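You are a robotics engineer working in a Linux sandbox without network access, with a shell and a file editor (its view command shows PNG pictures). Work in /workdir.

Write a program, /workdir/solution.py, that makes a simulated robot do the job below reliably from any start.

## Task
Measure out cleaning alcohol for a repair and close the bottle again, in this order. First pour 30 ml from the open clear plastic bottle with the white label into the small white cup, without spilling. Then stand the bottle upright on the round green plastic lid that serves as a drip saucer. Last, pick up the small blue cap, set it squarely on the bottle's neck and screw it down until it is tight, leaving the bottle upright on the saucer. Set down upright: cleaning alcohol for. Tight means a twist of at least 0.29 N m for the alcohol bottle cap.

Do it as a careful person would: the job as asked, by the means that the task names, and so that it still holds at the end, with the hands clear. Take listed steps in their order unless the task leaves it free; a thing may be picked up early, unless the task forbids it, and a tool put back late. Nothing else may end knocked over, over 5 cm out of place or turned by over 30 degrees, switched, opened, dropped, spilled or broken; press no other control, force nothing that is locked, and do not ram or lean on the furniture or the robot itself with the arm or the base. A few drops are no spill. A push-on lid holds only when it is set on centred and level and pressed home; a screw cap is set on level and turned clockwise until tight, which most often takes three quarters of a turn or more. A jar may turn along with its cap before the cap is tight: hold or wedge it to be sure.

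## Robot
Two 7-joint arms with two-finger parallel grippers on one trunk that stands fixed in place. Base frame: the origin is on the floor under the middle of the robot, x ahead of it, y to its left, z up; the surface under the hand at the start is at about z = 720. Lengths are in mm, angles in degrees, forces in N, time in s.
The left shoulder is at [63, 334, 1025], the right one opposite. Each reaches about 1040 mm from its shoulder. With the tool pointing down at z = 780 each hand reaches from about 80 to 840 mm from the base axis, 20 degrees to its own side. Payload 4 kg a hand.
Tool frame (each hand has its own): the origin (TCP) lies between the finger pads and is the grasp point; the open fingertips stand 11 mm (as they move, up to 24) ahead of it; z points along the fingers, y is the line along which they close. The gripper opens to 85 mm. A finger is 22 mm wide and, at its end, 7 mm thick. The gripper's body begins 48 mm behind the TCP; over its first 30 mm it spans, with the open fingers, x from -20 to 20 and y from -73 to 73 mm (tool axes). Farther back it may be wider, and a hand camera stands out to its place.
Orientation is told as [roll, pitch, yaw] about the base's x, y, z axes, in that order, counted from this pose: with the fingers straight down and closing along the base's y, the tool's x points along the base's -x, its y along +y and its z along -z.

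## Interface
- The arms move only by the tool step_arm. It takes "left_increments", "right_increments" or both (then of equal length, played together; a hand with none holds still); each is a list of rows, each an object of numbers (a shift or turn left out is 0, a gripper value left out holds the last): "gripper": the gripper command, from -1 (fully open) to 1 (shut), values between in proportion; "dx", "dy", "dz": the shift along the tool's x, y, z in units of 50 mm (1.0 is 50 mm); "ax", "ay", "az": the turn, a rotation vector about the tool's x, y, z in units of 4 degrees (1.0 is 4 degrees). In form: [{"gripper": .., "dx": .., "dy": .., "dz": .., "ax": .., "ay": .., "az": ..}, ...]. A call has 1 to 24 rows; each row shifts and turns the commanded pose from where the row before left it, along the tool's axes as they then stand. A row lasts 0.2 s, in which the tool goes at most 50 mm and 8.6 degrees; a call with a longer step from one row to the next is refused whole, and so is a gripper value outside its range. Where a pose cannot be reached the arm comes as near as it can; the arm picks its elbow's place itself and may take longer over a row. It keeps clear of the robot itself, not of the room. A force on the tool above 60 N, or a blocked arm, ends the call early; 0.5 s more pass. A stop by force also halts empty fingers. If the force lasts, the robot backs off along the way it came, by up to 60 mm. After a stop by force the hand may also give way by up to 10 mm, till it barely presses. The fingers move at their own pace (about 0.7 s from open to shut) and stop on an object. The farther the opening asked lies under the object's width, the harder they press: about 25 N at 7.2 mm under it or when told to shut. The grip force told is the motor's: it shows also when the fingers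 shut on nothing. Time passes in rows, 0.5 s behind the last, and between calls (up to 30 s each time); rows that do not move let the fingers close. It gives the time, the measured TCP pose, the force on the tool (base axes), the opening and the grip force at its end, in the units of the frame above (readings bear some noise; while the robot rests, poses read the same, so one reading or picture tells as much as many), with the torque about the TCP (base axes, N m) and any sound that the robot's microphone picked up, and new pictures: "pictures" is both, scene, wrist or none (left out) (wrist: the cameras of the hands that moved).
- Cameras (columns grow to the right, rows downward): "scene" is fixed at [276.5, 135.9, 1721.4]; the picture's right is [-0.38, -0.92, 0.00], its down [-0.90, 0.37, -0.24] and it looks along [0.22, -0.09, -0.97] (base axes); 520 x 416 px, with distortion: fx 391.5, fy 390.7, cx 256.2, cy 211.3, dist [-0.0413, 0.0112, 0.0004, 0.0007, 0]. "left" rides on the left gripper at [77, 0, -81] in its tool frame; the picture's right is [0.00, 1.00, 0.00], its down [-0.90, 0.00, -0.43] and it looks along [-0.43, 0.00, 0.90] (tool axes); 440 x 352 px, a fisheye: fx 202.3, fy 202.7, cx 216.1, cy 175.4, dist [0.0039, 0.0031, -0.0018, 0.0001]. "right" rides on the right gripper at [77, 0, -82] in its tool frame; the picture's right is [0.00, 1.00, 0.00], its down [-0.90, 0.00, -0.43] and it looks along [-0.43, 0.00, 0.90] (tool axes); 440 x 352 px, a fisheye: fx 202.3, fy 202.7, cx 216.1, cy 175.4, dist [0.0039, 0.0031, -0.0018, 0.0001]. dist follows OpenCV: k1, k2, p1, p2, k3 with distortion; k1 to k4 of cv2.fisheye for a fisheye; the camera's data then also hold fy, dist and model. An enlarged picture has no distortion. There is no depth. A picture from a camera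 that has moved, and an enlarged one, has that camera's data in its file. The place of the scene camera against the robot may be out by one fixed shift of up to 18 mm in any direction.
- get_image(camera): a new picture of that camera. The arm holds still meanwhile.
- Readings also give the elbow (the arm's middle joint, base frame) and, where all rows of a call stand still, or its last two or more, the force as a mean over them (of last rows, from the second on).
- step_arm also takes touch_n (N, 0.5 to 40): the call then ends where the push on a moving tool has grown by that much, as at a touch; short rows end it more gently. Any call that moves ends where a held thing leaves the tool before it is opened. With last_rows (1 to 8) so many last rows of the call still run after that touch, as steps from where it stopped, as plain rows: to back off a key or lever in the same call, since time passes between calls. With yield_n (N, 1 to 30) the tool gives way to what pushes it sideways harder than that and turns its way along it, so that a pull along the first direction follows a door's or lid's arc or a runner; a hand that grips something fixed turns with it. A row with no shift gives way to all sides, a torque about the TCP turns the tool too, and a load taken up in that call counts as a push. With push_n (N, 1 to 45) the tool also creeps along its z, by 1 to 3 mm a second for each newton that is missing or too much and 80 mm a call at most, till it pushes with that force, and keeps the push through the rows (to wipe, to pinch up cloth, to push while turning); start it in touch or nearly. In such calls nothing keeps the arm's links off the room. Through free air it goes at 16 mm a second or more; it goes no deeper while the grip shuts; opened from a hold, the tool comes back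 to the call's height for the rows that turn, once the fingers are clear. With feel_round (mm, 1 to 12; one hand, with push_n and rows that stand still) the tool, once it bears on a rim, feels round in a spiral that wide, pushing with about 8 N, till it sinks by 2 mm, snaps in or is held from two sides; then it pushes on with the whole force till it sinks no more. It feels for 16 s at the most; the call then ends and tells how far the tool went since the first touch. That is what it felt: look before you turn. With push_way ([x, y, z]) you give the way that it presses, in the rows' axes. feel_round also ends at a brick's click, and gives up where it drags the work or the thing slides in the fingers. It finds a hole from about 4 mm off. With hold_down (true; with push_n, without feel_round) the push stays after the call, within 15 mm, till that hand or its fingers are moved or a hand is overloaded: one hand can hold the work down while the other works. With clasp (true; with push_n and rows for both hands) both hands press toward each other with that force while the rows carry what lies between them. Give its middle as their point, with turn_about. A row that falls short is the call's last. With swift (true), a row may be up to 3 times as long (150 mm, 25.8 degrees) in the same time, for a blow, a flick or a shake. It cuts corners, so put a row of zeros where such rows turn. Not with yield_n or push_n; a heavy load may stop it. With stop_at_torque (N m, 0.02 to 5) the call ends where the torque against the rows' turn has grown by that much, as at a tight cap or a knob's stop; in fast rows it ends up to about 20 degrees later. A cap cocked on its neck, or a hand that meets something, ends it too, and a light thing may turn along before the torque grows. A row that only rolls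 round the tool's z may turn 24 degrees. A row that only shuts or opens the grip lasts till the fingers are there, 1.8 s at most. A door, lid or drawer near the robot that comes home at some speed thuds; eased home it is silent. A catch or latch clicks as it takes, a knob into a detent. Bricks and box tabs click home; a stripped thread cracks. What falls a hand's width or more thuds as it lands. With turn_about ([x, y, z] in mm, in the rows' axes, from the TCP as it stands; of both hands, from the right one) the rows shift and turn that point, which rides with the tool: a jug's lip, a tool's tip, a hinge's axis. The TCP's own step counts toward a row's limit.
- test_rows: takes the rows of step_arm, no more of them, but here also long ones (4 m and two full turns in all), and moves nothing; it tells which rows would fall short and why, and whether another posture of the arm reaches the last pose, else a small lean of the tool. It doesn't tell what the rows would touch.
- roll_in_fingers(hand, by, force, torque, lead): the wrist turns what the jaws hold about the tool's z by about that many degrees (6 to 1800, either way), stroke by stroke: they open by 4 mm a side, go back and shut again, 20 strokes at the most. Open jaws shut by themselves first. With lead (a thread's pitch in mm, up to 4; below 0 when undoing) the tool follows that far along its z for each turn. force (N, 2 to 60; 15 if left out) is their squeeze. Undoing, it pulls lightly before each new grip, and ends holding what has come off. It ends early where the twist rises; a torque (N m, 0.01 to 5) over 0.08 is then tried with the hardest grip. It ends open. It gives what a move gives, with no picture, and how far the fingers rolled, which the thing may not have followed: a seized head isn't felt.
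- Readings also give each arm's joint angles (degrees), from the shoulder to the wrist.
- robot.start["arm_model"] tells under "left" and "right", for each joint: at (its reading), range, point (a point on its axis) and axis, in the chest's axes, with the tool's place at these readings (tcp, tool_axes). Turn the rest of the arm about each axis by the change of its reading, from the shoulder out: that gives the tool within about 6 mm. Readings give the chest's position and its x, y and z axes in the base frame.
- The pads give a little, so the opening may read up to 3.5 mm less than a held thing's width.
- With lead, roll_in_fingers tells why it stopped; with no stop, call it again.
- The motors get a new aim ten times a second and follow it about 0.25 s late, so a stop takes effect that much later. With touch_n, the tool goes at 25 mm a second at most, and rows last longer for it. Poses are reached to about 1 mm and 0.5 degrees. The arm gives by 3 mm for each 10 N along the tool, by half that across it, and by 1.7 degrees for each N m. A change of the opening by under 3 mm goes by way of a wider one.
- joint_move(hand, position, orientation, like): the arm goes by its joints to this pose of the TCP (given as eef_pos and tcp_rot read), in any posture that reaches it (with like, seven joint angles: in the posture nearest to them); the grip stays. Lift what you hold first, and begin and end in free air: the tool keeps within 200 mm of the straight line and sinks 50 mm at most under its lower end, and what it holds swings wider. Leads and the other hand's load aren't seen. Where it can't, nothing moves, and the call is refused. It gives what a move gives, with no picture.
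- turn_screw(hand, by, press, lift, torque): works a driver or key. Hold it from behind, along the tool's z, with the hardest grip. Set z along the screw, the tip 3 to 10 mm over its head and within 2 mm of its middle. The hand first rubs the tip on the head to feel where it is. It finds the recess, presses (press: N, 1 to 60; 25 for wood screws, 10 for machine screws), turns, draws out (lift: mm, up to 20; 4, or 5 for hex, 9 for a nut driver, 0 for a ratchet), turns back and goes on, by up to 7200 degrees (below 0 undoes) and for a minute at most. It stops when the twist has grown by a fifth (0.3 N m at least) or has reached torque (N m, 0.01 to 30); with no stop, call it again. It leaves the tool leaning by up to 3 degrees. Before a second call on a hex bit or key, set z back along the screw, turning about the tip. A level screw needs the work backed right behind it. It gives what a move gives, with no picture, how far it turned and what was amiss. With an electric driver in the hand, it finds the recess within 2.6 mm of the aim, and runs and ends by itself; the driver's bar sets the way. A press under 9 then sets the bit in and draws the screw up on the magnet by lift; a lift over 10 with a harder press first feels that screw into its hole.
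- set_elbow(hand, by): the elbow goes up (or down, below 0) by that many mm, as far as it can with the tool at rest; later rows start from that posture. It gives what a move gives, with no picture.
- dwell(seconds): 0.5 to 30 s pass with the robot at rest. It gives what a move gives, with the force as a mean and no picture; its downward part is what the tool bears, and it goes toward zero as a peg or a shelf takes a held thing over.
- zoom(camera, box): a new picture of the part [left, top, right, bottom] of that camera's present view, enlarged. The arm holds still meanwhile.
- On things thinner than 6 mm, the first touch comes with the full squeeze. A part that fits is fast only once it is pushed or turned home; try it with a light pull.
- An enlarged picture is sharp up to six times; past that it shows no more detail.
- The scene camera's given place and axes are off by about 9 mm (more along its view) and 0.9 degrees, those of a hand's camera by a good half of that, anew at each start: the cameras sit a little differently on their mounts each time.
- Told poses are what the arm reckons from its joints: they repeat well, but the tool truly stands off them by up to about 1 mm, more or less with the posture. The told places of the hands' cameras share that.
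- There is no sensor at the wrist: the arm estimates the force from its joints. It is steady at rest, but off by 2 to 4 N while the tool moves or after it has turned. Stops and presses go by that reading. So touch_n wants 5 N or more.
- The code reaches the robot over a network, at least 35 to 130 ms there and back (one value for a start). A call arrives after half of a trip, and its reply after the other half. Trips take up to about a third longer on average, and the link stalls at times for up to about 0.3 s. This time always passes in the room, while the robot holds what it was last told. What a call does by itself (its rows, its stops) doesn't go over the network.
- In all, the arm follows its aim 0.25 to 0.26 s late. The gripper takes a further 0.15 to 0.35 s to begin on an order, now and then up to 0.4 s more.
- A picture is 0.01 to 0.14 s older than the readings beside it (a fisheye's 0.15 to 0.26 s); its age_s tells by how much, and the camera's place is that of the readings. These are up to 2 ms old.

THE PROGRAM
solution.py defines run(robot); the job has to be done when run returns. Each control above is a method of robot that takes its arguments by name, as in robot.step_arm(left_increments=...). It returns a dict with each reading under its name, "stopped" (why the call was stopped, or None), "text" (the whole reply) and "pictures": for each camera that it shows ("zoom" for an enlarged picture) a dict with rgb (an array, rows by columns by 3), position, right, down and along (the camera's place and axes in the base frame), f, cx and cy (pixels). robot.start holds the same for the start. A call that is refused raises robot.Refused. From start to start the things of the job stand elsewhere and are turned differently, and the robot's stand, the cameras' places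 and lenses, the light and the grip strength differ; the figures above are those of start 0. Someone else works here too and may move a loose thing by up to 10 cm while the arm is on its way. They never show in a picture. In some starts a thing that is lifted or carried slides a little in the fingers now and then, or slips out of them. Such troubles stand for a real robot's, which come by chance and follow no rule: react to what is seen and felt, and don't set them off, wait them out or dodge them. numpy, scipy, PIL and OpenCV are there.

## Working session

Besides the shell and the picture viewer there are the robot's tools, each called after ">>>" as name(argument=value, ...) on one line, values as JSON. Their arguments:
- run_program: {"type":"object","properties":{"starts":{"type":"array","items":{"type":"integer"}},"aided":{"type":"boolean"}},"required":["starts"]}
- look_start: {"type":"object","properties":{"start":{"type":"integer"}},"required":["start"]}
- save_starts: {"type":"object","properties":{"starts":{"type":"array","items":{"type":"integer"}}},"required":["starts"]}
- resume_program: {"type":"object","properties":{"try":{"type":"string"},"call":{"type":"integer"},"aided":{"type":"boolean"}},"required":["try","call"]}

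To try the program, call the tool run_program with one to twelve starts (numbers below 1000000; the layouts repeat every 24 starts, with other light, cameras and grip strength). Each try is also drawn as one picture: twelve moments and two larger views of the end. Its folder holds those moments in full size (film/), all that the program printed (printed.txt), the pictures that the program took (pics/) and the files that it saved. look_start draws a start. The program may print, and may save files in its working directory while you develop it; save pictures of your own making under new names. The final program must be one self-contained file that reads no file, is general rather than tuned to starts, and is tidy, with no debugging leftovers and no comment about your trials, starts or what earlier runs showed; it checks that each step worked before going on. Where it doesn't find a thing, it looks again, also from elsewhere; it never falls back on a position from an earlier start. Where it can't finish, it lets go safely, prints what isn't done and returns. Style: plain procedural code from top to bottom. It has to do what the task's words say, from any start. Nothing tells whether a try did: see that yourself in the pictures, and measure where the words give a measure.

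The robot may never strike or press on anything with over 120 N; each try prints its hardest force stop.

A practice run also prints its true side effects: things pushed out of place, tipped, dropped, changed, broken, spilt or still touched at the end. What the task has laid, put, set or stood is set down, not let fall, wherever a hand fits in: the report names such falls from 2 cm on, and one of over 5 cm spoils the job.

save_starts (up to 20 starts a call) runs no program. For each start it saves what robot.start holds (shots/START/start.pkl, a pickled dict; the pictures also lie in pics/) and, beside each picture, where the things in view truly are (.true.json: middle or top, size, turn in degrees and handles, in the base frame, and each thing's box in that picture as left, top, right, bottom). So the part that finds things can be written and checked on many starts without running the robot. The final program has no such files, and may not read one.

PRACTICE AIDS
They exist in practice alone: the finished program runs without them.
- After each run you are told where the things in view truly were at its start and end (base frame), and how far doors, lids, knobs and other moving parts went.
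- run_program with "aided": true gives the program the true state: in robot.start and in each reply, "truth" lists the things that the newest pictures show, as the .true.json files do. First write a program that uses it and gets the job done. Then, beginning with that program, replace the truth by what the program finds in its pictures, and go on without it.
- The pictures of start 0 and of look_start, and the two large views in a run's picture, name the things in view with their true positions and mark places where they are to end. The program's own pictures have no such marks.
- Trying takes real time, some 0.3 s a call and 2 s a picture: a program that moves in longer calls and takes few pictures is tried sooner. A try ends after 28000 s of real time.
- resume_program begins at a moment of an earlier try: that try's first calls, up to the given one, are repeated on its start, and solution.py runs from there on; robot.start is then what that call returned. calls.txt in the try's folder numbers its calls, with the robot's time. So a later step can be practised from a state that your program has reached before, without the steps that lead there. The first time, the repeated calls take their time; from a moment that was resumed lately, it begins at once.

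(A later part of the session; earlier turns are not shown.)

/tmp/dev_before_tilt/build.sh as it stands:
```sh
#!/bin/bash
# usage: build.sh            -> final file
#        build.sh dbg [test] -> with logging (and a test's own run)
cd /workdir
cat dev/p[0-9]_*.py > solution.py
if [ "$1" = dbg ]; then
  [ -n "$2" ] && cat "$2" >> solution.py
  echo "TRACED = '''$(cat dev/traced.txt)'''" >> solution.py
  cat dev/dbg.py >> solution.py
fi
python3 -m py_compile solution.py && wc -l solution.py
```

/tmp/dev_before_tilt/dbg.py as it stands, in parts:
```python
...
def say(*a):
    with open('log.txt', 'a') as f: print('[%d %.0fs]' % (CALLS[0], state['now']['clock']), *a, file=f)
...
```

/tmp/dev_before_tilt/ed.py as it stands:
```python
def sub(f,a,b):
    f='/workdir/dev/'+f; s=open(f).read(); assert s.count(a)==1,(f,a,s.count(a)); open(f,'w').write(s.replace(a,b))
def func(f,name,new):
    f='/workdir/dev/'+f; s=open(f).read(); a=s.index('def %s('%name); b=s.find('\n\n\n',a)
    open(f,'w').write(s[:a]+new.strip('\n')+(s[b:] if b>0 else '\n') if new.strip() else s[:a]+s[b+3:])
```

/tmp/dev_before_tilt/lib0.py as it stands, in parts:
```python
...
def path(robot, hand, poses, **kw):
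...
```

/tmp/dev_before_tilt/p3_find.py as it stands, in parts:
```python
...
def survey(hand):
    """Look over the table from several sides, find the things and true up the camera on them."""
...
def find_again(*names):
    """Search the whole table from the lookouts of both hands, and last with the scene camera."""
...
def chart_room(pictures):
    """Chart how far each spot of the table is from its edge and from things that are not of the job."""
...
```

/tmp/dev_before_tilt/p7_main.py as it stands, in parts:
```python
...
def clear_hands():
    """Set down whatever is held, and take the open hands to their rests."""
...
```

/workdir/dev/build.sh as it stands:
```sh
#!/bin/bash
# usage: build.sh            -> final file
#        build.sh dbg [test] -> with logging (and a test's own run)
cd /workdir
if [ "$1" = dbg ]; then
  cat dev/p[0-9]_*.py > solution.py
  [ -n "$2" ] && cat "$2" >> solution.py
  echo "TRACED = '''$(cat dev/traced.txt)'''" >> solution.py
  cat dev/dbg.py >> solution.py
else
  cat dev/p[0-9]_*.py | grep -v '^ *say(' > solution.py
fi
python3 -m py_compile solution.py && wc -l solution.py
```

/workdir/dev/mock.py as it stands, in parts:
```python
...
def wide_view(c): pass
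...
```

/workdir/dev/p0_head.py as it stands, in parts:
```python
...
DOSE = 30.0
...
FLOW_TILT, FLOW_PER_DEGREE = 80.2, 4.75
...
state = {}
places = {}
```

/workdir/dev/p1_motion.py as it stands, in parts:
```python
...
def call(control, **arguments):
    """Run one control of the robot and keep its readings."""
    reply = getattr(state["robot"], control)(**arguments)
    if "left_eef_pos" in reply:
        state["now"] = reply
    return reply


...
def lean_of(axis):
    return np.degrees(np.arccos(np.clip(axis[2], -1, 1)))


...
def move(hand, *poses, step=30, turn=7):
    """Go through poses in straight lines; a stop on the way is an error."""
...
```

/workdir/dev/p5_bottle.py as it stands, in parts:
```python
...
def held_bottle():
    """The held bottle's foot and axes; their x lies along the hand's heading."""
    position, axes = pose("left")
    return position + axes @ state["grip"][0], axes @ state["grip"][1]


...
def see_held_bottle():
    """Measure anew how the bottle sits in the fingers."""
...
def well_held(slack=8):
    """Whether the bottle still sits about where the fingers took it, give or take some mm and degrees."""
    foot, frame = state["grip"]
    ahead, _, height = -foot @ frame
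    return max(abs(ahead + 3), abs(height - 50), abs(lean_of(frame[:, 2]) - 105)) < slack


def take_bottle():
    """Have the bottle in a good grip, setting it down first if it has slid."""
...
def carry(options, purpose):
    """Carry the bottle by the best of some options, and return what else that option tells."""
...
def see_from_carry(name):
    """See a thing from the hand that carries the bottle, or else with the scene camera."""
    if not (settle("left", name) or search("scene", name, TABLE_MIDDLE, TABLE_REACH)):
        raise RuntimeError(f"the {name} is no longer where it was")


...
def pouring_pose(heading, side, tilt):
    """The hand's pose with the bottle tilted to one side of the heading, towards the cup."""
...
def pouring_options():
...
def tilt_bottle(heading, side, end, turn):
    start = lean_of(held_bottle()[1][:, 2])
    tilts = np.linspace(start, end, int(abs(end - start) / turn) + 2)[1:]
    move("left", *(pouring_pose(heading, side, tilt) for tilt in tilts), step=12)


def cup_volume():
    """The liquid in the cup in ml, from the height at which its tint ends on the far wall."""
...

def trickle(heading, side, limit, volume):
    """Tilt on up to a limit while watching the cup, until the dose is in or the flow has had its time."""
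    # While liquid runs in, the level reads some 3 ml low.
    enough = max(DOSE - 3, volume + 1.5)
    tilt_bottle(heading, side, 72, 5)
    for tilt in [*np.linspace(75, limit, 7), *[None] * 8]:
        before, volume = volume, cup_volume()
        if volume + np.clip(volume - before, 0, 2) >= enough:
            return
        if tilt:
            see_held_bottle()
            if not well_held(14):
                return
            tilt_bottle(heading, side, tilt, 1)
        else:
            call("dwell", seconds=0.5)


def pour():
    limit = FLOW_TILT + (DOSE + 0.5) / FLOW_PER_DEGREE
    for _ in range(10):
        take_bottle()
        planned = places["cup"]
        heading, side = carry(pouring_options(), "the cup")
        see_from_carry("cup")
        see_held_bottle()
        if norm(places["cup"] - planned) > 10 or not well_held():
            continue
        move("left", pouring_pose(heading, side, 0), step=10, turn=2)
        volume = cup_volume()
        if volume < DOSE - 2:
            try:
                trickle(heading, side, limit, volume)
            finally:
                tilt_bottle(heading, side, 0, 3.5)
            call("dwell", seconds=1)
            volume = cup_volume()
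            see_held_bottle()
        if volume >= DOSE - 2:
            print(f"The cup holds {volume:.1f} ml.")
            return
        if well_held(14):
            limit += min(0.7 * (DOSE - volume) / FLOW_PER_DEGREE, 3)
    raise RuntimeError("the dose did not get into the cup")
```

```bash
cd /workdir; sed -n 60,125p runs/045_start115/calls.txt | tr '\n' '|'; echo; ls runs/045_start115/pics | sed -n 40,75p | tr '\n' ' '; echo; tail -90 runs/045_start115/calls.txt | tr '\n' '|'
```

```text
60 94.9 s zoom|61 95.1 s zoom|62 100.5 s joint_move|63 101.6 s dwell|64 101.6 s get_image|65 102.2 s zoom|66 102.7 s zoom|67 103.2 s zoom|68 103.6 s zoom|69 104.1 s zoom|70 104.4 s zoom|71 104.8 s zoom|72 105.3 s zoom|73 105.6 s zoom|74 113.6 s joint_move|75 116.1 s step_arm|76 119.3 s joint_move|77 119.3 s test_rows|78 119.4 s test_rows|79 121.3 s step_arm|80 121.4 s zoom|81 122.6 s dwell|82 122.6 s zoom|83 122.9 s test_rows|84 124.2 s step_arm|85 124.2 s zoom|86 124.6 s get_image|87 124.7 s zoom|88 125.9 s dwell|89 125.9 s zoom|90 126.2 s test_rows|91 128.3 s step_arm|92 131.2 s joint_move|93 131.2 s test_rows|94 131.3 s test_rows|95 133.2 s step_arm|96 133.3 s zoom|97 134.5 s dwell|98 134.5 s zoom|99 135.8 s dwell|100 135.8 s zoom|101 136.0 s test_rows|102 137.4 s step_arm|103 137.4 s zoom|104 138.6 s dwell|105 138.7 s zoom|106 139.9 s dwell|107 139.9 s zoom|108 140.2 s test_rows|109 144.9 s step_arm|110 144.9 s test_rows|111 147.4 s step_arm|112 147.5 s test_rows|113 151.2 s step_arm|114 151.3 s test_rows|115 152.6 s step_arm|116 152.7 s test_rows|117 154.4 s step_arm|118 156.3 s step_arm|119 156.4 s zoom|120 157.6 s dwell|121 157.7 s zoom|122 157.9 s test_rows|123 157.9 s test_rows|124 159.5 s step_arm|125 164.3 s joint_move|
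030_zoom.png 031_zoom.json 031_zoom.png 032_zoom.json 032_zoom.png 033_zoom.json 033_zoom.png 035_zoom.json 035_zoom.png 039_left.json 039_left.png 040_zoom.json 040_zoom.png 041_zoom.json 041_zoom.png 042_zoom.json 042_zoom.png 043_zoom.json 043_zoom.png 049_right.json 049_right.png 050_zoom.json 050_zoom.png 051_zoom.json 051_zoom.png 052_zoom.json 052_zoom.png 053_zoom.json 053_zoom.png 057_right.json 057_right.png 058_zoom.json 058_zoom.png 059_zoom.json 059_zoom.png 060_zoom.json 
432 424.1 s zoom|433 424.5 s zoom|434 424.8 s test_rows|435 426.8 s step_arm|436 426.8 s test_rows|437 427.5 s step_arm|438 427.6 s test_rows|439 428.3 s step_arm|440 428.4 s test_rows|441 429.1 s step_arm|442 430.1 s dwell|443 430.2 s zoom|444 430.5 s test_rows|445 431.3 s step_arm|446 432.3 s dwell|447 432.4 s zoom|448 432.7 s test_rows|449 436.4 s step_arm|450 437.5 s step_arm|451 439.5 s step_arm|452 439.5 s test_rows|453 440.9 s step_arm|454 441.9 s dwell|455 442.0 s zoom|456 442.3 s test_rows|457 442.3 s test_rows|458 443.7 s step_arm|459 448.9 s joint_move|460 448.9 s test_rows|461 450.0 s step_arm|462 451.2 s step_arm|463 451.2 s test_rows|464 452.6 s step_arm|465 482.2 s roll_in_fingers|466 483.8 s step_arm|467 483.8 s test_rows|468 486.2 s step_arm|469 487.2 s dwell|470 487.2 s zoom|471 487.6 s test_rows|472 487.6 s test_rows|473 489.0 s step_arm|474 490.7 s step_arm|475 494.7 s joint_move|476 496.2 s step_arm|477 498.0 s step_arm|478 498.0 s test_rows|479 500.7 s step_arm|480 500.8 s test_rows|481 500.8 s test_rows|482 502.0 s step_arm|483 509.4 s joint_move|484 510.6 s step_arm|485 518.4 s joint_move|486 518.5 s test_rows|487 518.5 s test_rows|488 520.4 s step_arm|489 520.5 s zoom|490 521.7 s dwell|491 521.8 s zoom|492 522.1 s test_rows|493 523.4 s step_arm|494 523.4 s zoom|495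 524.7 s dwell|496 524.8 s zoom|497 526.0 s dwell|498 526.1 s zoom|499 526.3 s test_rows|500 531.2 s step_arm|501 531.3 s test_rows|502 533.8 s step_arm|503 533.9 s test_rows|504 537.6 s step_arm|505 537.6 s test_rows|506 539.0 s step_arm|507 539.0 s test_rows|508 540.6 s step_arm|509 541.7 s step_arm|510 541.8 s zoom|511 543.0 s dwell|512 543.1 s zoom|513 543.4 s test_rows|514 543.4 s test_rows|515 544.9 s step_arm|516 552.2 s joint_move|517 556.6 s joint_move|518 557.6 s dwell|519 557.7 s zoom|520 557.9 s zoom|521 562.8 s joint_move|
```

```bash
cd /workdir; python3 - <<'E'
import cv2, numpy as np, glob
ims=[]
for n in ("082","085","087","107"):
    im=cv2.imread(f"runs/045_start115/pics/{n}_zoom.png"); im=cv2.resize(im,(320,280)); cv2.putText(im,n,(4,18),0,.6,(0,0,255),2); ims.append(im)
cv2.imwrite("/tmp/a.png",np.hstack(ims))
# last cap close-up of every try
import json
tiles=[]
for d in sorted(glob.glob("runs/045_start*")):
    L=[l.split() for l in open(d+"/calls.txt") if l[0].isdigit()]
    r=max(int(l[0]) for l in L if l[3]=="roll_in_fingers")
    z=min(int(l[0]) for l in L if l[3]=="zoom" and int(l[0])>r)
    im=cv2.imread(f"{d}/pics/{z:03d}_zoom.png"); im=cv2.resize(im,(300,240)); cv2.putText(im,d[-3:],(4,18),0,.6,(0,0,255),2); tiles.append(im)
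cv2.imwrite("/tmp/b.png",np.vstack([np.hstack(tiles[i:i+4]) for i in (0,4,8)]))
E
cat /tmp/lev.py
```

```text
import pickle,glob,sys,time,os,re
src=''.join(open(f).read() for f in sorted(glob.glob('/workdir/dev/p[0-9]_*.py')))
exec(src)
ims=[]
for d in sys.argv[2:]:
    ns=[int(m) for m in re.findall(r'\[(\d+) \d+s\] << cup_volume',open(f'runs/{d}/log.txt').read())]
    ns=[ns[i] for i in eval(sys.argv[1])]
    for x in pickle.load(open(f'runs/{d}/log.pkl','rb')):
        if x['kind']=='cup' and x['n'] in ns:
            found=x['f'];picture=found['picture']
            heights = np.arange(0, 45, 0.25); radii = np.interp(heights, *CUP_INSIDE)
            far_side = np.radians(heading_of(found["place"] - picture["position"])) + np.linspace(-0.5, 0.5, 41)
            wall = found["place"] + np.array([ring(radius, height, far_side) for radius, height in zip(radii, heights)])
            px=project(picture, wall)
            tint = sample(tones(picture, 1.5), px)[..., 1:].sum(axis=2)
            fall = gaussian_filter1d(np.median(tint[:-8] - tint[8:], axis=1), 1.5); i=fall.argmax(); h=heights[4:-4]
            im=np.uint8(np.clip(picture['rgb']*(200/np.percentile(picture['rgb'],98)),0,255))
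            k=380/max(im.shape); im=cv2.resize(im,None,fx=k,fy=k,interpolation=cv2.INTER_CUBIC)
            for u in px[i+4,::10]: cv2.circle(im,tuple(((u+.5)*k).astype(int).tolist()),1,(255,0,0),-1)
            c=np.zeros((380,380,3),np.uint8); c[:im.shape[0],:im.shape[1]]=im[:380,:380]
            cv2.putText(c,'%s %d h%.2f f%.3f'%(d[4:],x['n'],h[i],fall[i]),(3,14),0,.5,(255,255,0)); ims.append(c)
while len(ims)%4: ims.append(0*ims[0])
cv2.imwrite('/tmp/m.png',np.vstack([np.hstack(ims[i:i+4]) for i in range(0,len(ims),4)])[...,::-1])[ WARN:0@0.023] global loadsave.cpp:275 findDecoder imread_('runs/045_start115/pics/087_zoom.png'): can't open/read file: check file path/integrity
Traceback (most recent call last):
  File "<stdin>", line 4, in <module>
cv2.error: OpenCV(4.12.0) /io/opencv/modules/imgproc/src/resize.cpp:4208: error: (-215:Assertion failed) !ssize.empty() in function 'resize'
```

View /tmp/a.png

```text
The path /tmp/a.png does not exist. Please provide a valid path.
```

View /tmp/b.png

```text
The path /tmp/b.png does not exist. Please provide a valid path.
```

```bash
cd /workdir; ls runs/045_start115/pics/*.png | xargs -n1 basename | tr '\n' ' ' | cut -c1-2500; cat runs/045_start115/pics/060_zoom.json | cut -c1-600
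```

```text
000_left.png 000_right.png 000_scene.png 001_scene.png 009_left.png 010_zoom.png 011_zoom.png 012_zoom.png 013_zoom.png 017_left.png 018_zoom.png 019_zoom.png 020_zoom.png 021_zoom.png 025_left.png 026_zoom.png 027_zoom.png 028_zoom.png 029_zoom.png 030_zoom.png 031_zoom.png 032_zoom.png 033_zoom.png 035_zoom.png 039_left.png 040_zoom.png 041_zoom.png 042_zoom.png 043_zoom.png 049_right.png 050_zoom.png 051_zoom.png 052_zoom.png 053_zoom.png 057_right.png 058_zoom.png 059_zoom.png 060_zoom.png 061_zoom.png 065_right.png 066_zoom.png 067_zoom.png 068_zoom.png 069_zoom.png 070_zoom.png 071_zoom.png 072_zoom.png 076_right.png 077_zoom.png 078_zoom.png 079_zoom.png 080_zoom.png 081_zoom.png 082_zoom.png 083_zoom.png 084_zoom.png 085_zoom.png 094_zoom.png 096_zoom.png 099_zoom.png 100_left.png 101_zoom.png 103_zoom.png 111_zoom.png 113_zoom.png 116_zoom.png 119_zoom.png 121_zoom.png 123_zoom.png 137_zoom.png 139_zoom.png 150_zoom.png 152_zoom.png 154_zoom.png 157_zoom.png 159_zoom.png 163_zoom.png 165_zoom.png 170_zoom.png 179_zoom.png 180_zoom.png 182_zoom.png 183_zoom.png 189_zoom.png 193_zoom.png 198_zoom.png 211_zoom.png 213_zoom.png 216_zoom.png 218_zoom.png 221_zoom.png 223_zoom.png 229_zoom.png 235_zoom.png 236_zoom.png 238_zoom.png 239_zoom.png 242_zoom.png 246_zoom.png 247_zoom.png 250_zoom.png 251_zoom.png 254_zoom.png 255_zoom.png 258_zoom.png 259_zoom.png 262_zoom.png 263_zoom.png 266_zoom.png 267_zoom.png 270_zoom.png 271_zoom.png 274_zoom.png 276_zoom.png 279_zoom.png 281_zoom.png 283_zoom.png 289_zoom.png 290_zoom.png 296_zoom.png 297_zoom.png 300_zoom.png 301_zoom.png 304_zoom.png 307_zoom.png 308_zoom.png 311_zoom.png 312_zoom.png 315_zoom.png 316_zoom.png 319_zoom.png 320_zoom.png 323_zoom.png 324_zoom.png 327_zoom.png 328_zoom.png 332_zoom.png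 333_zoom.png 336_zoom.png 338_zoom.png 344_zoom.png 345_zoom.png 354_zoom.png 355_zoom.png 357_zoom.png 360_zoom.png 365_zoom.png 371_zoom.png 373_zoom.png 374_zoom.png 384_zoom.png 386_zoom.png 389_zoom.png 391_zoom.png 393_zoom.png 396_zoom.png 398_zoom.png 409_zoom.png 411_zoom.png 414_zoom.png 416_zoom.png 432_zoom.png 434_zoom.png 437_zoom.png 439_zoom.png 448_zoom.png 466_zoom.png 467_zoom.png 468_zoom.png 479_zoom.png 483_zoom.png 491_zoom.png 508_zoom.png 528_zoom.png 530_zoom.png 533_zoom.png 535_zoom.png 537_zoom.png 550_zoom.png 552_zoom.png 559_zoom.png 560_zoom.png 
{"position": [521.5, -222.2, 1060.6], "right": [0.967, -0.2548, -0.0017], "down": [-0.2473, -0.9369, -0.2471], "along": [0.0614, 0.2395, -0.969], "f": 931.6, "cx": -228.8, "cy": 483.8, "age_s": 0.199}
```

```bash
cd /workdir; cat > dev/calls.py <<'E'
import glob, os, cv2, numpy as np
def calls(d):
    L=[l.split() for l in open(d+"/calls.txt") if l[0].isdigit()]
    pics=sorted(p for p in glob.glob(d+"/pics/*.png") if not os.path.basename(p).startswith("000"))
    pics.sort(key=lambda p:int(os.path.basename(p).split('_')[0]))
    ns=[int(l[0]) for l in L if l[3] in("zoom","get_image")]
    assert len(ns)==len(pics),(len(ns),len(pics))
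    return L,dict(zip(ns,pics))
def tile(p,label,size=(300,240)):
    im=cv2.imread(p); k=min(size[0]/im.shape[1],size[1]/im.shape[0]); im=cv2.resize(im,None,fx=k,fy=k,interpolation=cv2.INTER_AREA)
    c=np.zeros((size[1],size[0],3),np.uint8); c[:im.shape[0],:im.shape[1]]=im[:size[1],:size[0]]
    cv2.putText(c,label,(4,18),0,.6,(0,0,255),2); return c
def sheet(t,n,out):
    t=list(t)
    while len(t)%n: t.append(0*t[0])
    cv2.imwrite(out,np.vstack([np.hstack(t[i:i+n]) for i in range(0,len(t),n)]))
E
python3 - <<'E'
exec(open('/workdir/dev/calls.py').read())
L,P=calls("runs/045_start115")
sheet([tile(P[n],str(n)) for n in (82,85,87,107)],4,"/tmp/a.png")
t=[]
for d in sorted(glob.glob("runs/045_start*")):
    L,P=calls(d)
    r=max(int(l[0]) for l in L if l[3]=="roll_in_fingers")
    t.append(tile(P[min(n for n in P if n>r)],d[-3:]))
sheet(t,4,"/tmp/b.png")
E
```

```text
(no output)
```

View /tmp/a.png

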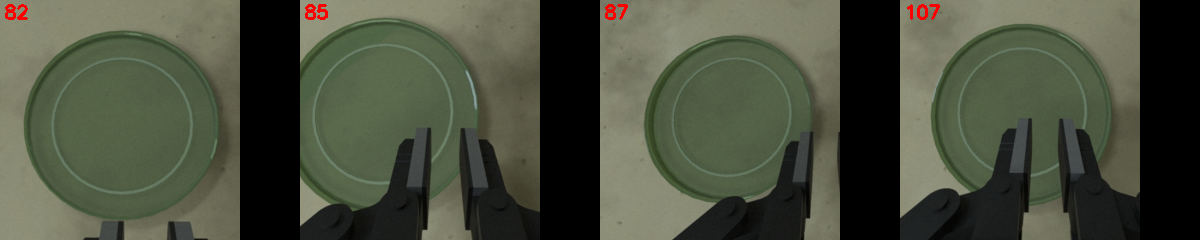

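View /tmp/b.png

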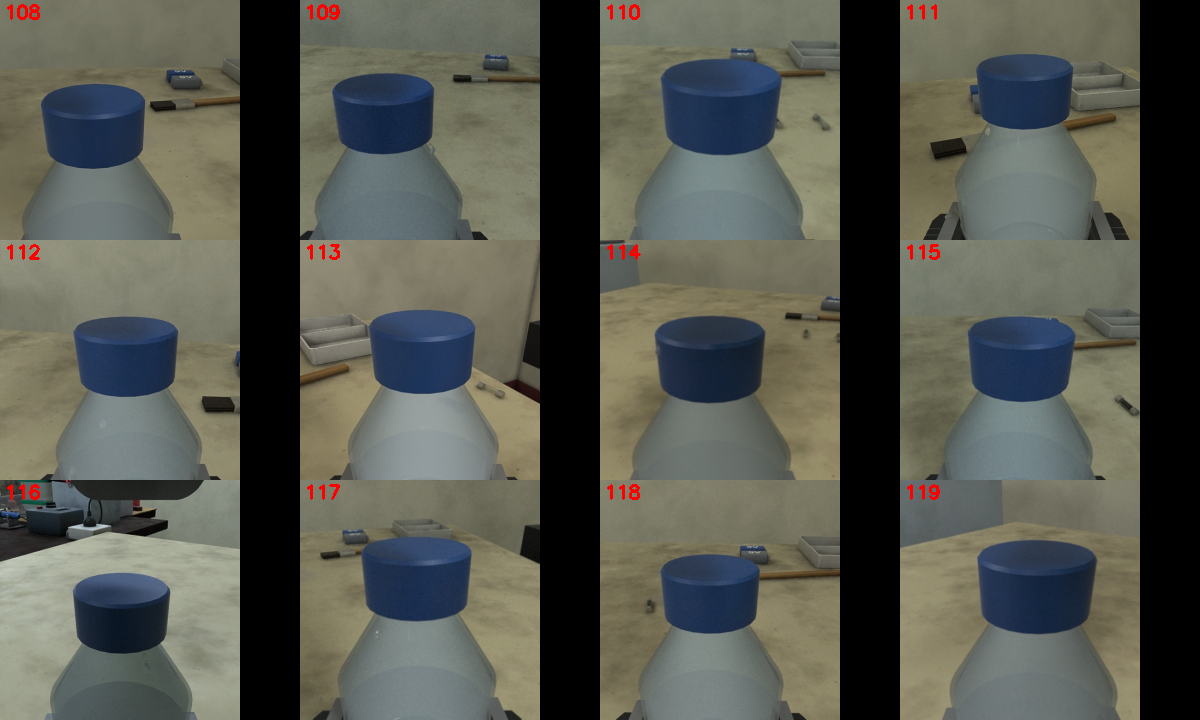

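```bash
cd /workdir; python3 /tmp/lev.py "[-4,-3,-2,-1]" 044_start51 044_start55 044_start48; grep -n -A70 ">> trickle" runs/044_start51/log.txt | cut -c1-170 | tail -50
```

```text
121-[135 169s] >> cup_volume
122-[136 169s]   fit cup 0.73 [552.3 176.3 721.8] d=113 from guess [0.3 0.1] ERR [0.3 0.3 1.8]
123-[136 169s] << cup_volume 0.0
124-[137 169s]   held 0.57 slid [-0.  -0.8 -0. ] swung [ 0.1 -0.1 -0.4] tcp in thing [-3.   0.8 48.9]
125-[139 170s] >> cup_volume
126-[140 170s]   fit cup 0.76 [552.7 176.6 721.9] d=111 from guess [0.7 0.4] ERR [0.7 0.6 1.9]
127-[140 170s] << cup_volume 3.94
128-[141 170s]   held 0.58 slid [-0.4 -0.8  0.3] swung [ 0.1 -0.  -0.2] tcp in thing [-2.5  0.9 48.7]
129-[143 173s] >> cup_volume
130-[144 173s]   fit cup 0.76 [552.7 176.5 721.5] d=110 from guess [0.8 0.2] ERR [0.7 0.5 1.5]
131-[144 173s] << cup_volume 14.69
132-[145 174s] >> cup_volume
133-[146 174s]   fit cup 0.75 [552.4 176.2 721.5] d=110 from guess [ 0.4 -0. ] ERR [0.4 0.2 1.5]
134-[146 174s] << cup_volume 21.23
135-[147 176s] >> cup_volume
136-[148 176s]   fit cup 0.76 [552.4 176.2 721.5] d=110 from guess [ 0.4 -0. ] ERR [0.4 0.2 1.5]
137-[148 176s] << cup_volume 24.37
138-[149 177s] >> cup_volume
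139-[150 177s]   fit cup 0.77 [552.4 176.3 721.7] d=110 from guess [0.5 0.1] ERR [0.4 0.3 1.7]
140-[150 177s] << cup_volume 24.37
141-[151 179s] >> cup_volume
142-[152 179s]   fit cup 0.77 [552.4 176.2 721.5] d=110 from guess [ 0.4 -0. ] ERR [0.4 0.2 1.5]
143-[152 179s] << cup_volume 25.73
144-[157 187s] >> cup_volume
145-[158 187s]   fit cup 0.72 [551.7 176.4 719.3] d=220 from guess [-0.2  0.1] ERR [-0.3  0.4 -0.7]
146-[158 187s] << cup_volume 31.75
147-[159 187s]   held 0.62 slid [ 0.7 -0.4 -1.8] swung [0.1 0.  0. ] tcp in thing [-3.2  0.5 50.4]
148-[159 187s] >> stand_bottle_on_saucer
149-[159 187s] >> take_bottle
150-[159 187s] >> carry the saucer
151-[165 192s]   held 0.62 slid [ 0.4 -0.5  0.4] swung [ 0.1 -0.   0. ] tcp in thing [-3.6  0.6 50.1]
152-[166 192s]   fit saucer 0.68 [602.6  36.1 719.9] d=231 from guess [0.2 0.3] ERR [ 0.6  0.1 -0.1]
153-[168 194s]   fit saucer 0.67 [602.5  36.  719.7] d=231 from guess [-0.1 -0.1] ERR [ 0.5  0.  -0.3]
154-[168 194s] >> set_bottle_down [600.5  42.  723. ]
155-[171 198s]   held 0.65 slid [-0.1 -0.2 -0.3] swung [ 0.1 -0.  -0. ] tcp in thing [-3.5  0.3 50.4]
156-[175 203s] stopped: step_arm stopped in row 13 (left hand): the force on the tool changed by as much as was asked; the commanded pose now l
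157-[176 203s]   held 0.65 slid [ 0.2 -0.4  0.2] swung [ 0.1  0.  -0. ] tcp in thing [-3.7  0.6 50.2]
158-[181 209s]   fit bottle 0.61 [600.4  41.4 722.1] d=267 from guess [-0.4 -0. ] ERR [ 0.4 -0.6 -0.9]
159-[183 211s]   fit bottle 0.62 [600.6  41.6 722. ] d=267 from guess [0.2 0.2] ERR [ 0.6 -0.4 -1. ]
160-[184 211s]   fit saucer 0.73 [603.   36.  719.4] d=272 from guess [0.5 0. ] ERR [ 1.   0.  -0.6]
161-[184 211s] >> close_bottle
162-[184 211s] >> ready_cap
163-[184 211s] >> stand_bottle_on_saucer
164-[185 214s] >> stand_bottle_on_saucer
165-[185 214s] >> come_near left bottle 3
166-[185 214s] >> set_out left bottle
167-[193 222s]   fit bottle 0.64 [601.2  41.7 722.6] d=273 from guess [0.6 0.1] ERR [ 1.2 -0.3 -0.4]
168-[195 224s]   fit bottle 0.64 [600.9  41.9 722.5] d=273 from guess [-0.3  0.2] ERR [ 0.9 -0.1 -0.5]
169-[198 226s]   fit bottle 0.65 [600.2  40.6 723. ] d=184 from guess [-0.7 -1.3] ERR [ 0.2 -1.4  0. ]
170-[200 228s]   fit bottle 0.65 [600.6  41.4 722.9] d=184 from guess [0.4 0.9] ERR [ 0.6 -0.6 -0.1]
```

View /tmp/m.png

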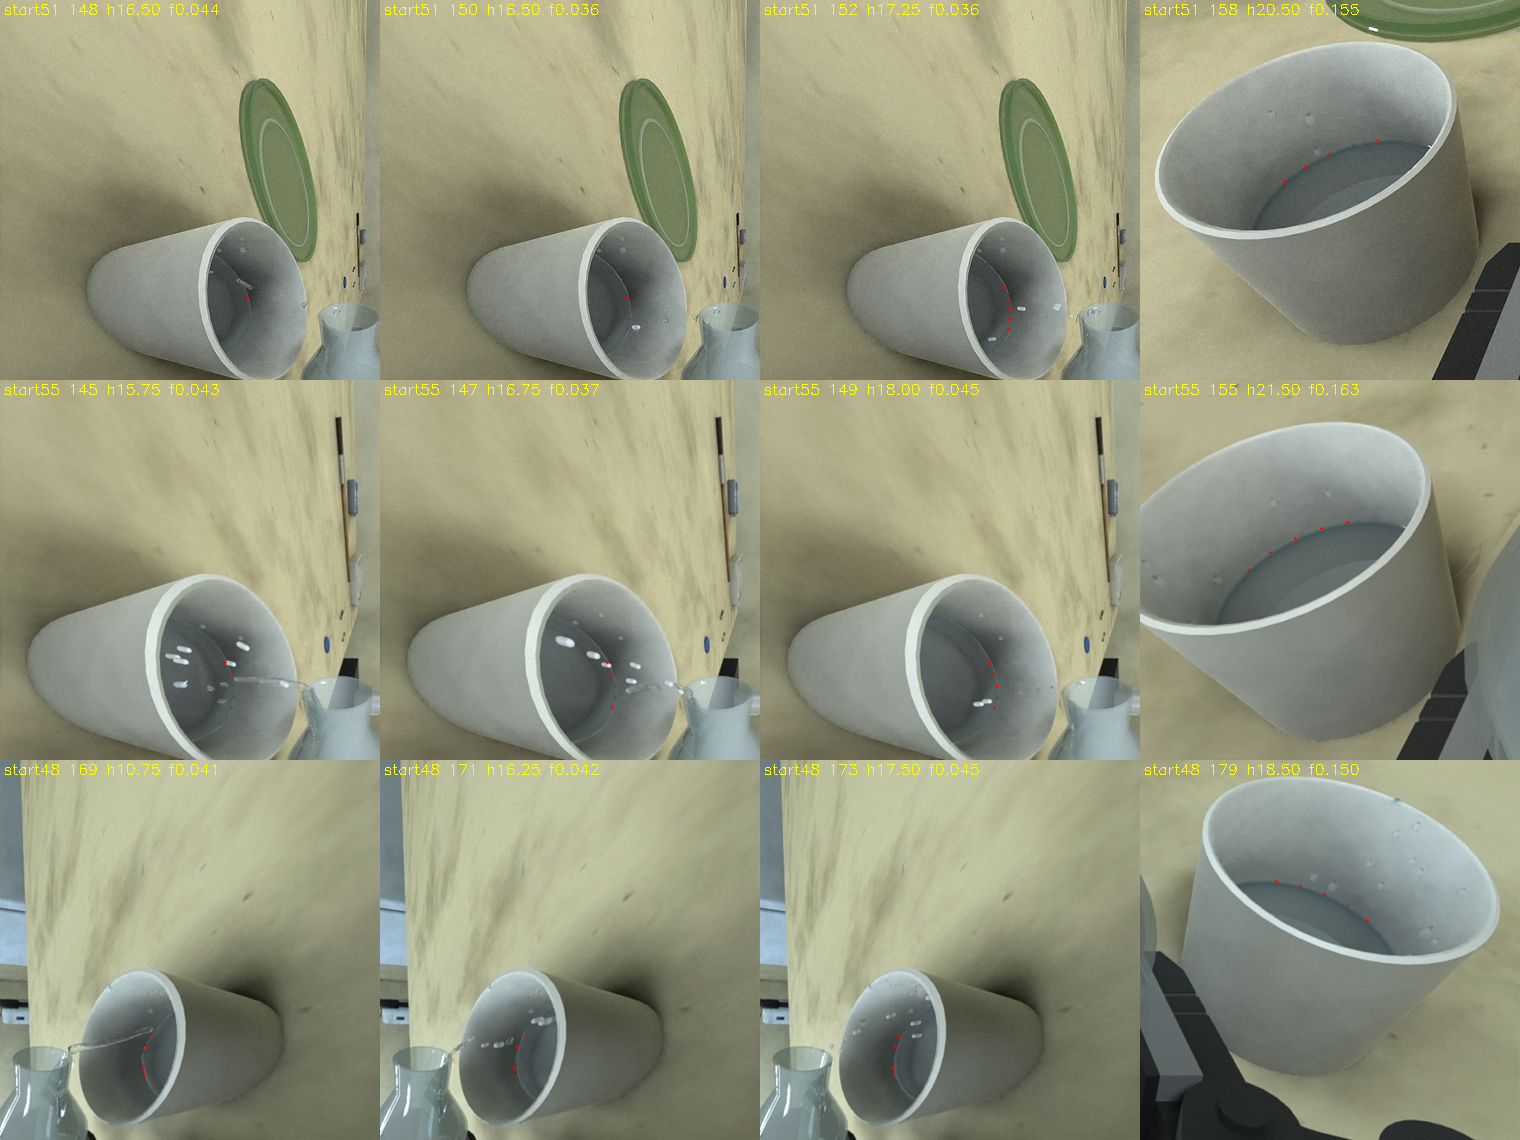

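```bash
cd /workdir; cp solution.py dev/final_v1.py; mkdir -p dev/v1; cp dev/p[0-9]_*.py dev/v1/; cat dev/dbg.py; cat dev/ed.py; cat dev/traced.txt; grep -n "say(" dev/p5_bottle.py
```

```text
# ---- development wrapper
import pickle, time, warnings, traceback
np.set_printoptions(precision=1, suppress=True, linewidth=200)
TRUE = {}; LOG = []
_N = {'bottle': 'bottle', 'cup': 'cup', 'lid': 'saucer', 'cap': 'cap'}
CALLS = [0]
def _truth(r):
    for t in r.get('truth', []):
        n = _N.get(t['name'].split()[-1])
        if n:
            new = np.array(t['centre'][:2] + [t['foot_top_z'][0]], float)
            TRUE[n] = new; TRUE[n + '_'] = (t['yaw'], t['tilt'])
def say(*a):
    with open('log.txt', 'a') as f: print('[%d %.0fs]' % (CALLS[0], state['now']['clock']), *a, file=f)
_call = call
STATES = {}
def call(control, **k):
    import copy
    STATES[CALLS[0]] = copy.deepcopy(({a: b for a, b in state.items() if a not in ('robot', 'now', 'views', 'room')}, places))
    try:
        r = _call(control, **k)
    except Exception as e:
        CALLS[0] += 1; say('REFUSED', control, str(e)[:200]); raise
    CALLS[0] += 1; _truth(r)
    if r.get('stopped'): say('stopped:', control, r['stopped'][:110])
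    if control == 'test_rows' and 'fall short' in r['text']: say('SHORT', r['text'][:300])
    for line in r['text'].splitlines():
        if 'sound' in line: say(line[:150])
    if control == 'roll_in_fingers': say([l for l in r['text'].splitlines() if l.split(':')[0] in ('fingers rolled', 'strokes', 'stopped')], r['right_eef_pos'], r['right_tcp_rot'], r['right_moment'], r['right_opening'])
    return r
def keep(kind, **k):
    LOG.append(dict(kind=kind, n=CALLS[0], truth=dict(TRUE), now={a: b for a, b in state['now'].items() if a != 'pictures'}, **k))
_locate = locate
def locate(picture, shape, guess, *a, **k):
    f = _locate(picture, shape, guess, *a, **k)
    n = ([k for k in SHAPES if SHAPES[k] is shape] + ['tips' if 'edges' in shape else 'neck' if shape is NECK else 'cbottle' if shape is CAPPED_BOTTLE else 'ucap' if shape is UPTURNED_CAP else 'lcap'])[0]
    if n in ('neck', 'lcap'): say('     lean', f['axes'][:2, 2] * 57.3, 'dz %.1f' % (f['place'] - guess)[2], [TRUE.get(k) for k in (('bottle', 'bottle_') if n == 'neck' else ('cap', 'cap_'))])
    say('  fit', n, '%.2f' % f['score'], f['place'], 'd=%d' % norm(f['place'] - picture['position']), 'from guess', (f['place'] - guess)[:2], *(['ERR', f['place'] - TRUE[n]] if n in TRUE else []))
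    keep(n, f=f)
    return f
_lif = locate_in_fingers
def locate_in_fingers(picture, shape, foot, frame, tool, *a):
    f = _lif(picture, shape, foot, frame, tool, *a)
    say('  held %.2f' % f['score'], 'slid', (f['place'] - foot) @ frame, 'swung', turn_between(frame, f['axes']), 'tcp in thing', (pose('left')[0] - f['place']) @ f['axes'])
    keep('held', f=f)
    return f
_true_up = true_up
def true_up(hand, *s):
    t = time.time(); r = _true_up(hand, *s)
    say('MOUNT', hand, state['mounts'][hand][:3], state['mounts'][hand][3:] * 10, '%.1fs' % (time.time() - t))
    return r
def _trace(name):
    f = globals()[name]
    def g(*a, **k):
        say('>>', name, *[x for x in a if isinstance(x, (str, float, int)) or (isinstance(x, np.ndarray) and x.size < 4)])
        r = f(*a, **k)
        if isinstance(r, (float, int, bool, np.bool_, np.ndarray)): say('<<', name, r if isinstance(r, np.ndarray) else round(float(r), 2))
        return r
    globals()[name] = g
for _n in TRACED.split():
    if _n in globals(): _trace(_n)
_run = run
def run(robot):
    _truth(robot.start)
    try:
        _run(robot)
    except Exception:
        print(traceback.format_exc()[-600:]); say(traceback.format_exc())
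    say('END', TRUE)
    pickle.dump({'at': STATES, 'room': np.float32(np.round(state.get('room', 0)))}, open('states.pkl', 'wb'))
    pickle.dump(LOG, open('log.pkl', 'wb'))
def sub(f,a,b):
    f='/workdir/dev/'+f; s=open(f).read(); assert s.count(a)==1,(f,a,s.count(a)); open(f,'w').write(s.replace(a,b))
def func(f,name,new):
    f='/workdir/dev/'+f; s=open(f).read(); a=s.index('def %s('%name); b=s.find('\n\n\n',a)
    open(f,'w').write(s[:a]+new.strip('\n')+(s[b:] if b>0 else '\n') if new.strip() else s[:a]+s[b+3:])
survey search take_bottle carry come_near find_again slide_saucer cup_volume trickle put_bottle_aside set_bottle_down stand_bottle_on_saucer close_bottle relay_cap ready_cap pick_up_cap seat_cap tighten_cap return_saucer clear_hands
 free_saucer set_out
 deepen_grip pinch_cap
```

```bash
cd /workdir; cat > dev/tpour.py <<'E'


def pour():
    take_bottle()
    for _ in range(3):
        planned = places["cup"]
        heading, side = carry(pouring_options(), "the cup")
        see_from_carry("cup")
        see_held_bottle()
        if norm(places["cup"] - planned) < 10: break
    move("left", pouring_pose(heading, side, 0), step=10, turn=2)
    out = []
    for limit in (84.8, 85.8, 86.2, 86.6, 87.0):
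        tilt_bottle(heading, side, 72, 5)
        for tilt in np.linspace(75, limit, 5):
            see_held_bottle()
            tilt_bottle(heading, side, tilt, 1)
        flows = []
        for _ in range(4):
            call("dwell", seconds=3)
            flows.append(round(cup_volume(), 1))
        lean = lean_of(held_bottle()[1][:, 2])
        tilt_bottle(heading, side, 0, 3.5)
        call("dwell", seconds=1)
        print(side, limit, 'lean %.2f' % lean, *flows, '-> %.1f' % cup_volume())
        see_held_bottle()


def run(robot):
    cameras = ("scene", "left", "right")
    state.update(robot=robot, now=robot.start, views={}, grip=None, home=None, trail=[], retry=0,
                 upturned=False, capped=False, tight=False,
                 mounts=dict.fromkeys(cameras, np.zeros(6)), doubts=dict.fromkeys(cameras, 8.0))
    wide_view("scene")
    clear_hands()
    pictures = survey("left")
    find_again(*(name for name in ("bottle", "cup", "saucer") if name not in places))
    chart_room(pictures)
    pour()
E
dev/build.sh dbg dev/tpour.py
```

```text
1661 solution.py
```

>>> run_program(starts=[48,51,55,50], aided=true)

```text
start 48: the program ran to its end; ended at 297 s after 234 calls; force stops 0; side effects: alcohol is still touched; picture: runs/046_start48/film.png
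truly, at the start (base frame, mm): cleaning alcohol bottle middle [400.0, 193.0, 777.0], turned 6.0 degrees; parts washing cup middle [651.0, 241.0, 745.0], turned -153.0 degrees; green plastic lid middle [748.0, 26.0, 724.0], turned 176.0 degrees; alcohol bottle cap middle [550.0, -105.0, 721.0], turned 90.0 degrees; glass fuse middle [500.0, -255.0, 723.0], turned 100.0 degrees; blackened fuse middle [550.0, -255.0, 723.0], turned 100.0 degrees
truly, at the end (base frame, mm): cleaning alcohol bottle middle [662.0, 350.0, 795.0], turned 65.0 degrees; parts washing cup middle [651.0, 241.0, 745.0], turned -153.0 degrees; green plastic lid middle [748.0, 26.0, 724.0], turned 176.0 degrees; dusting brush middle [548.0, -415.0, 724.0], turned 10.0 degrees; sorting tray middle [430.0, -540.0, 731.0], turned 90.0 degrees; grey 9 V battery middle [578.0, -500.0, 728.0], turned -180.0 degrees; blue 9 V battery middle [578.0, -540.0, 728.0], turned -180.0 degrees; spares drawer middle [456.0, 220.0, 556.0], slid to 0.0 (shut 0.0, open 280.0); glass fuse middle [500.0, -255.0, 723.0], turned 100.0 degrees; blackened fuse middle [550.0, -255.0, 723.0], turned 100.0 degrees
truly, parts that move: spares drawer slides from 0 (shut) to 280 (open) mm: 0 at the start, 0 to 0 on the way, 0 at the end
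-80 84.8 lean 84.82 16.8 19.5 19.9 19.5 -> 19.0
-80 85.8 lean 85.96 26.6 28.0 28.0 27.6 -> 27.1
-80 86.2 lean 86.22 28.0 28.0 28.0 28.0 -> 27.1
-80 86.6 lean 86.43 28.0 28.0 28.0 28.0 -> 27.1
-80 87.0 lean 86.66 31.3 31.8 31.3 31.8 -> 30.8

start 51: the program ran to its end; ended at 285 s after 234 calls; force stops 0; side effects: alcohol is still touched; picture: runs/046_start51/film.png
truly, at the start (base frame, mm): cleaning alcohol bottle middle [405.0, -212.0, 777.0], turned -64.0 degrees; parts washing cup middle [552.0, 176.0, 745.0], turned -50.0 degrees; green plastic lid middle [602.0, 36.0, 724.0], turned -139.0 degrees; blackened fuse middle [455.0, -350.0, 723.0], turned 100.0 degrees; alcohol bottle cap middle [455.0, -200.0, 721.0], turned 90.0 degrees; dusting brush middle [498.0, -465.0, 724.0], turned 10.0 degrees; grey 9 V battery middle [528.0, -550.0, 728.0], turned -180.0 degrees; sorting tray middle [380.0, -590.0, 731.0], turned 90.0 degrees; blue 9 V battery middle [528.0, -590.0, 728.0], turned -180.0 degrees
truly, at the end (base frame, mm): cleaning alcohol bottle middle [448.0, 215.0, 795.0], turned -25.0 degrees; parts washing cup middle [552.0, 176.0, 745.0], turned -50.0 degrees; green plastic lid middle [602.0, 36.0, 724.0], turned -139.0 degrees; spares drawer middle [406.0, 170.0, 556.0], slid to 0.0 (shut 0.0, open 280.0); dusting brush middle [498.0, -465.0, 724.0], turned 10.0 degrees; blackened fuse middle [455.0, -350.0, 723.0], turned 100.0 degrees; glass fuse middle [405.0, -350.0, 723.0], turned 100.0 degrees; grey 9 V battery middle [528.0, -550.0, 728.0], turned -180.0 degrees; blue 9 V battery middle [528.0, -590.0, 728.0], turned -180.0 degrees; sorting tray middle [380.0, -590.0, 731.0], turned 90.0 degrees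; alcohol bottle cap middle [455.0, -200.0, 721.0], turned 90.0 degrees
truly, parts that move: spares drawer slides from 0 (shut) to 280 (open) mm: 0 at the start, 0 to 0 on the way, 0 at the end
80 84.8 lean 84.79 12.1 15.1 20.3 20.3 -> 20.8
80 85.8 lean 85.89 25.3 26.2 25.7 25.7 -> 26.6
80 86.2 lean 86.21 26.2 26.6 26.2 26.6 -> 27.1
80 86.6 lean 86.82 29.0 29.0 29.0 29.0 -> 29.9
80 87.0 lean 86.93 30.8 30.8 30.8 30.8 -> 31.8

start 55: the program ran to its end; ended at 328 s after 264 calls; force stops 0; side effects: alcohol is still touched; picture: runs/046_start55/film.png
truly, at the start (base frame, mm): cleaning alcohol bottle middle [342.0, -88.0, 777.0], turned 106.0 degrees; parts washing cup middle [462.0, 93.0, 745.0], turned -110.0 degrees; green plastic lid middle [668.0, -93.0, 724.0], turned 161.0 degrees; blackened fuse middle [362.0, -300.0, 723.0], turned 100.0 degrees; dusting brush middle [498.0, -415.0, 724.0], turned 10.0 degrees; glass fuse middle [312.0, -300.0, 723.0], turned 100.0 degrees; alcohol bottle cap middle [362.0, -150.0, 721.0], turned 90.0 degrees; grey 9 V battery middle [528.0, -500.0, 728.0], turned -180.0 degrees; blue 9 V battery middle [528.0, -540.0, 728.0], turned -180.0 degrees; sorting tray middle [380.0, -540.0, 731.0], turned 90.0 degrees
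truly, at the end (base frame, mm): cleaning alcohol bottle middle [371.0, 154.0, 795.0], turned 115.0 degrees; parts washing cup middle [462.0, 93.0, 745.0], turned -110.0 degrees; green plastic lid middle [668.0, -93.0, 724.0], turned 161.0 degrees; spares drawer middle [406.0, 220.0, 556.0], slid to 0.0 (shut 0.0, open 280.0); dusting brush middle [498.0, -415.0, 724.0], turned 10.0 degrees; grey 9 V battery middle [528.0, -500.0, 728.0], turned -180.0 degrees; alcohol bottle cap middle [362.0, -150.0, 721.0], turned 90.0 degrees; blue 9 V battery middle [528.0, -540.0, 728.0], turned -180.0 degrees; sorting tray middle [380.0, -540.0, 731.0], turned 90.0 degrees; blackened fuse middle [362.0, -300.0, 723.0], turned 100.0 degrees; glass fuse middle [312.0, -300.0, 723.0], turned 100.0 degrees
truly, parts that move: spares drawer slides from 0 (shut) to 280 (open) mm: 0 at the start, 0 to 0 on the way, 0 at the end; tool drawer slides from 0 (shut) to 280 (open) mm: 0 at the start, 0 to 0 on the way, 0 at the end
80 84.8 lean 84.59 15.1 15.6 20.8 20.8 -> 21.7
80 85.8 lean 85.66 24.8 25.3 25.3 25.3 -> 26.2
80 86.2 lean 86.16 28.5 29.0 29.0 29.0 -> 29.9
80 86.6 lean 86.27 31.3 32.2 31.8 32.2 -> 32.7
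80 87.0 lean 87.03 33.6 34.1 34.1 34.1 -> 35.1

start 50: the program ran to its end; ended at 273 s after 228 calls; force stops 0; side effects: alcohol is still touched; picture: runs/046_start50/film.png
truly, at the start (base frame, mm): cleaning alcohol bottle middle [488.0, 195.0, 777.0], turned 130.0 degrees; parts washing cup middle [649.0, 183.0, 745.0], turned 58.0 degrees; green plastic lid middle [926.0, 74.0, 724.0], turned 48.0 degrees; alcohol bottle cap middle [600.0, -43.0, 721.0], turned 90.0 degrees; blackened fuse middle [600.0, -193.0, 723.0], turned 100.0 degrees; dusting brush middle [598.0, -365.0, 724.0], turned 10.0 degrees
truly, at the end (base frame, mm): cleaning alcohol bottle middle [698.0, 282.0, 794.0], turned 158.0 degrees; parts washing cup middle [649.0, 183.0, 745.0], turned 58.0 degrees; green plastic lid middle [926.0, 74.0, 724.0], turned 48.0 degrees; spares drawer middle [506.0, 270.0, 556.0], slid to 0.0 (shut 0.0, open 280.0); sorting tray middle [480.0, -490.0, 731.0], turned 90.0 degrees; grey 9 V battery middle [628.0, -450.0, 728.0], turned -180.0 degrees; dusting brush middle [598.0, -365.0, 724.0], turned 10.0 degrees; blue 9 V battery middle [628.0, -490.0, 728.0], turned -180.0 degrees; alcohol bottle cap middle [600.0, -43.0, 721.0], turned 90.0 degrees; blackened fuse middle [600.0, -193.0, 723.0], turned 100.0 degrees
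truly, parts that move: spares drawer slides from 0 (shut) to 280 (open) mm: 0 at the start, 0 to 0 on the way, 0 at the end
-80 84.8 lean 84.83 15.6 18.2 19.9 20.8 -> 23.9
-80 85.8 lean 85.86 26.6 27.1 27.6 27.6 -> 27.6
-80 86.2 lean 85.98 28.5 30.3 30.3 30.3 -> 30.3
-80 86.6 lean 86.80 31.8 33.6 33.2 33.2 -> 33.2
-80 87.0 lean 86.85 34.1 34.1 34.6 34.1 -> 34.1
```

```bash
cd /workdir; python3 - <<'E'
exec(open('dev/ed.py').read())
func('p5_bottle.py','tilt_bottle','''
def bottle_tilt():
    return lean_of(held_bottle()[1][:, 2])


def tilt_bottle(heading, side, end, turn):
    tilts = np.linspace(bottle_tilt(), end, int(abs(end - bottle_tilt()) / turn) + 2)[1:]
    move("left", *(pouring_pose(heading, side, tilt) for tilt in tilts), step=12)
''')
func('p5_bottle.py','trickle','''
def trickle(heading, side, limit):
    """Tilt on in ever smaller steps, up to a limit, until the cup shows the dose."""
    tilt_bottle(heading, side, 72, 5)
    volume = cup_volume()
    enough = max(DOSE - 0.6, volume + 1)
    tilt_bottle(heading, side, FLOW_TILT - 1 + min(volume, DOSE) / FLOW_PER_DEGREE, 1)
    for _ in range(20):
        see_held_bottle()
        if volume >= enough or bottle_tilt() > limit or not well_held(14):
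            return
        further = np.clip(0.7 * (DOSE - volume) / FLOW_PER_DEGREE, 0.2, 3.5)
        tilt_bottle(heading, side, min(bottle_tilt() + further, limit + 0.2), 0.5)
        # The level reads low until the liquid has come to rest.
        call("dwell", seconds=22)
        volume = cup_volume()
        say("step %.2f tilt %.2f volume %.1f" % (further, bottle_tilt(), volume))
''')
sub('p5_bottle.py','(DOSE + 0.5) / FLOW_PER_DEGREE','(DOSE + 3) / FLOW_PER_DEGREE')
sub('p5_bottle.py','trickle(heading, side, limit, volume)','trickle(heading, side, limit)')
s=open('dev/tpour.py').read(); open('dev/tpour.py','w').write(s[s.index('\n\ndef run'):])
E
dev/build.sh dbg dev/tpour.py
```

```text
1638 solution.py
```

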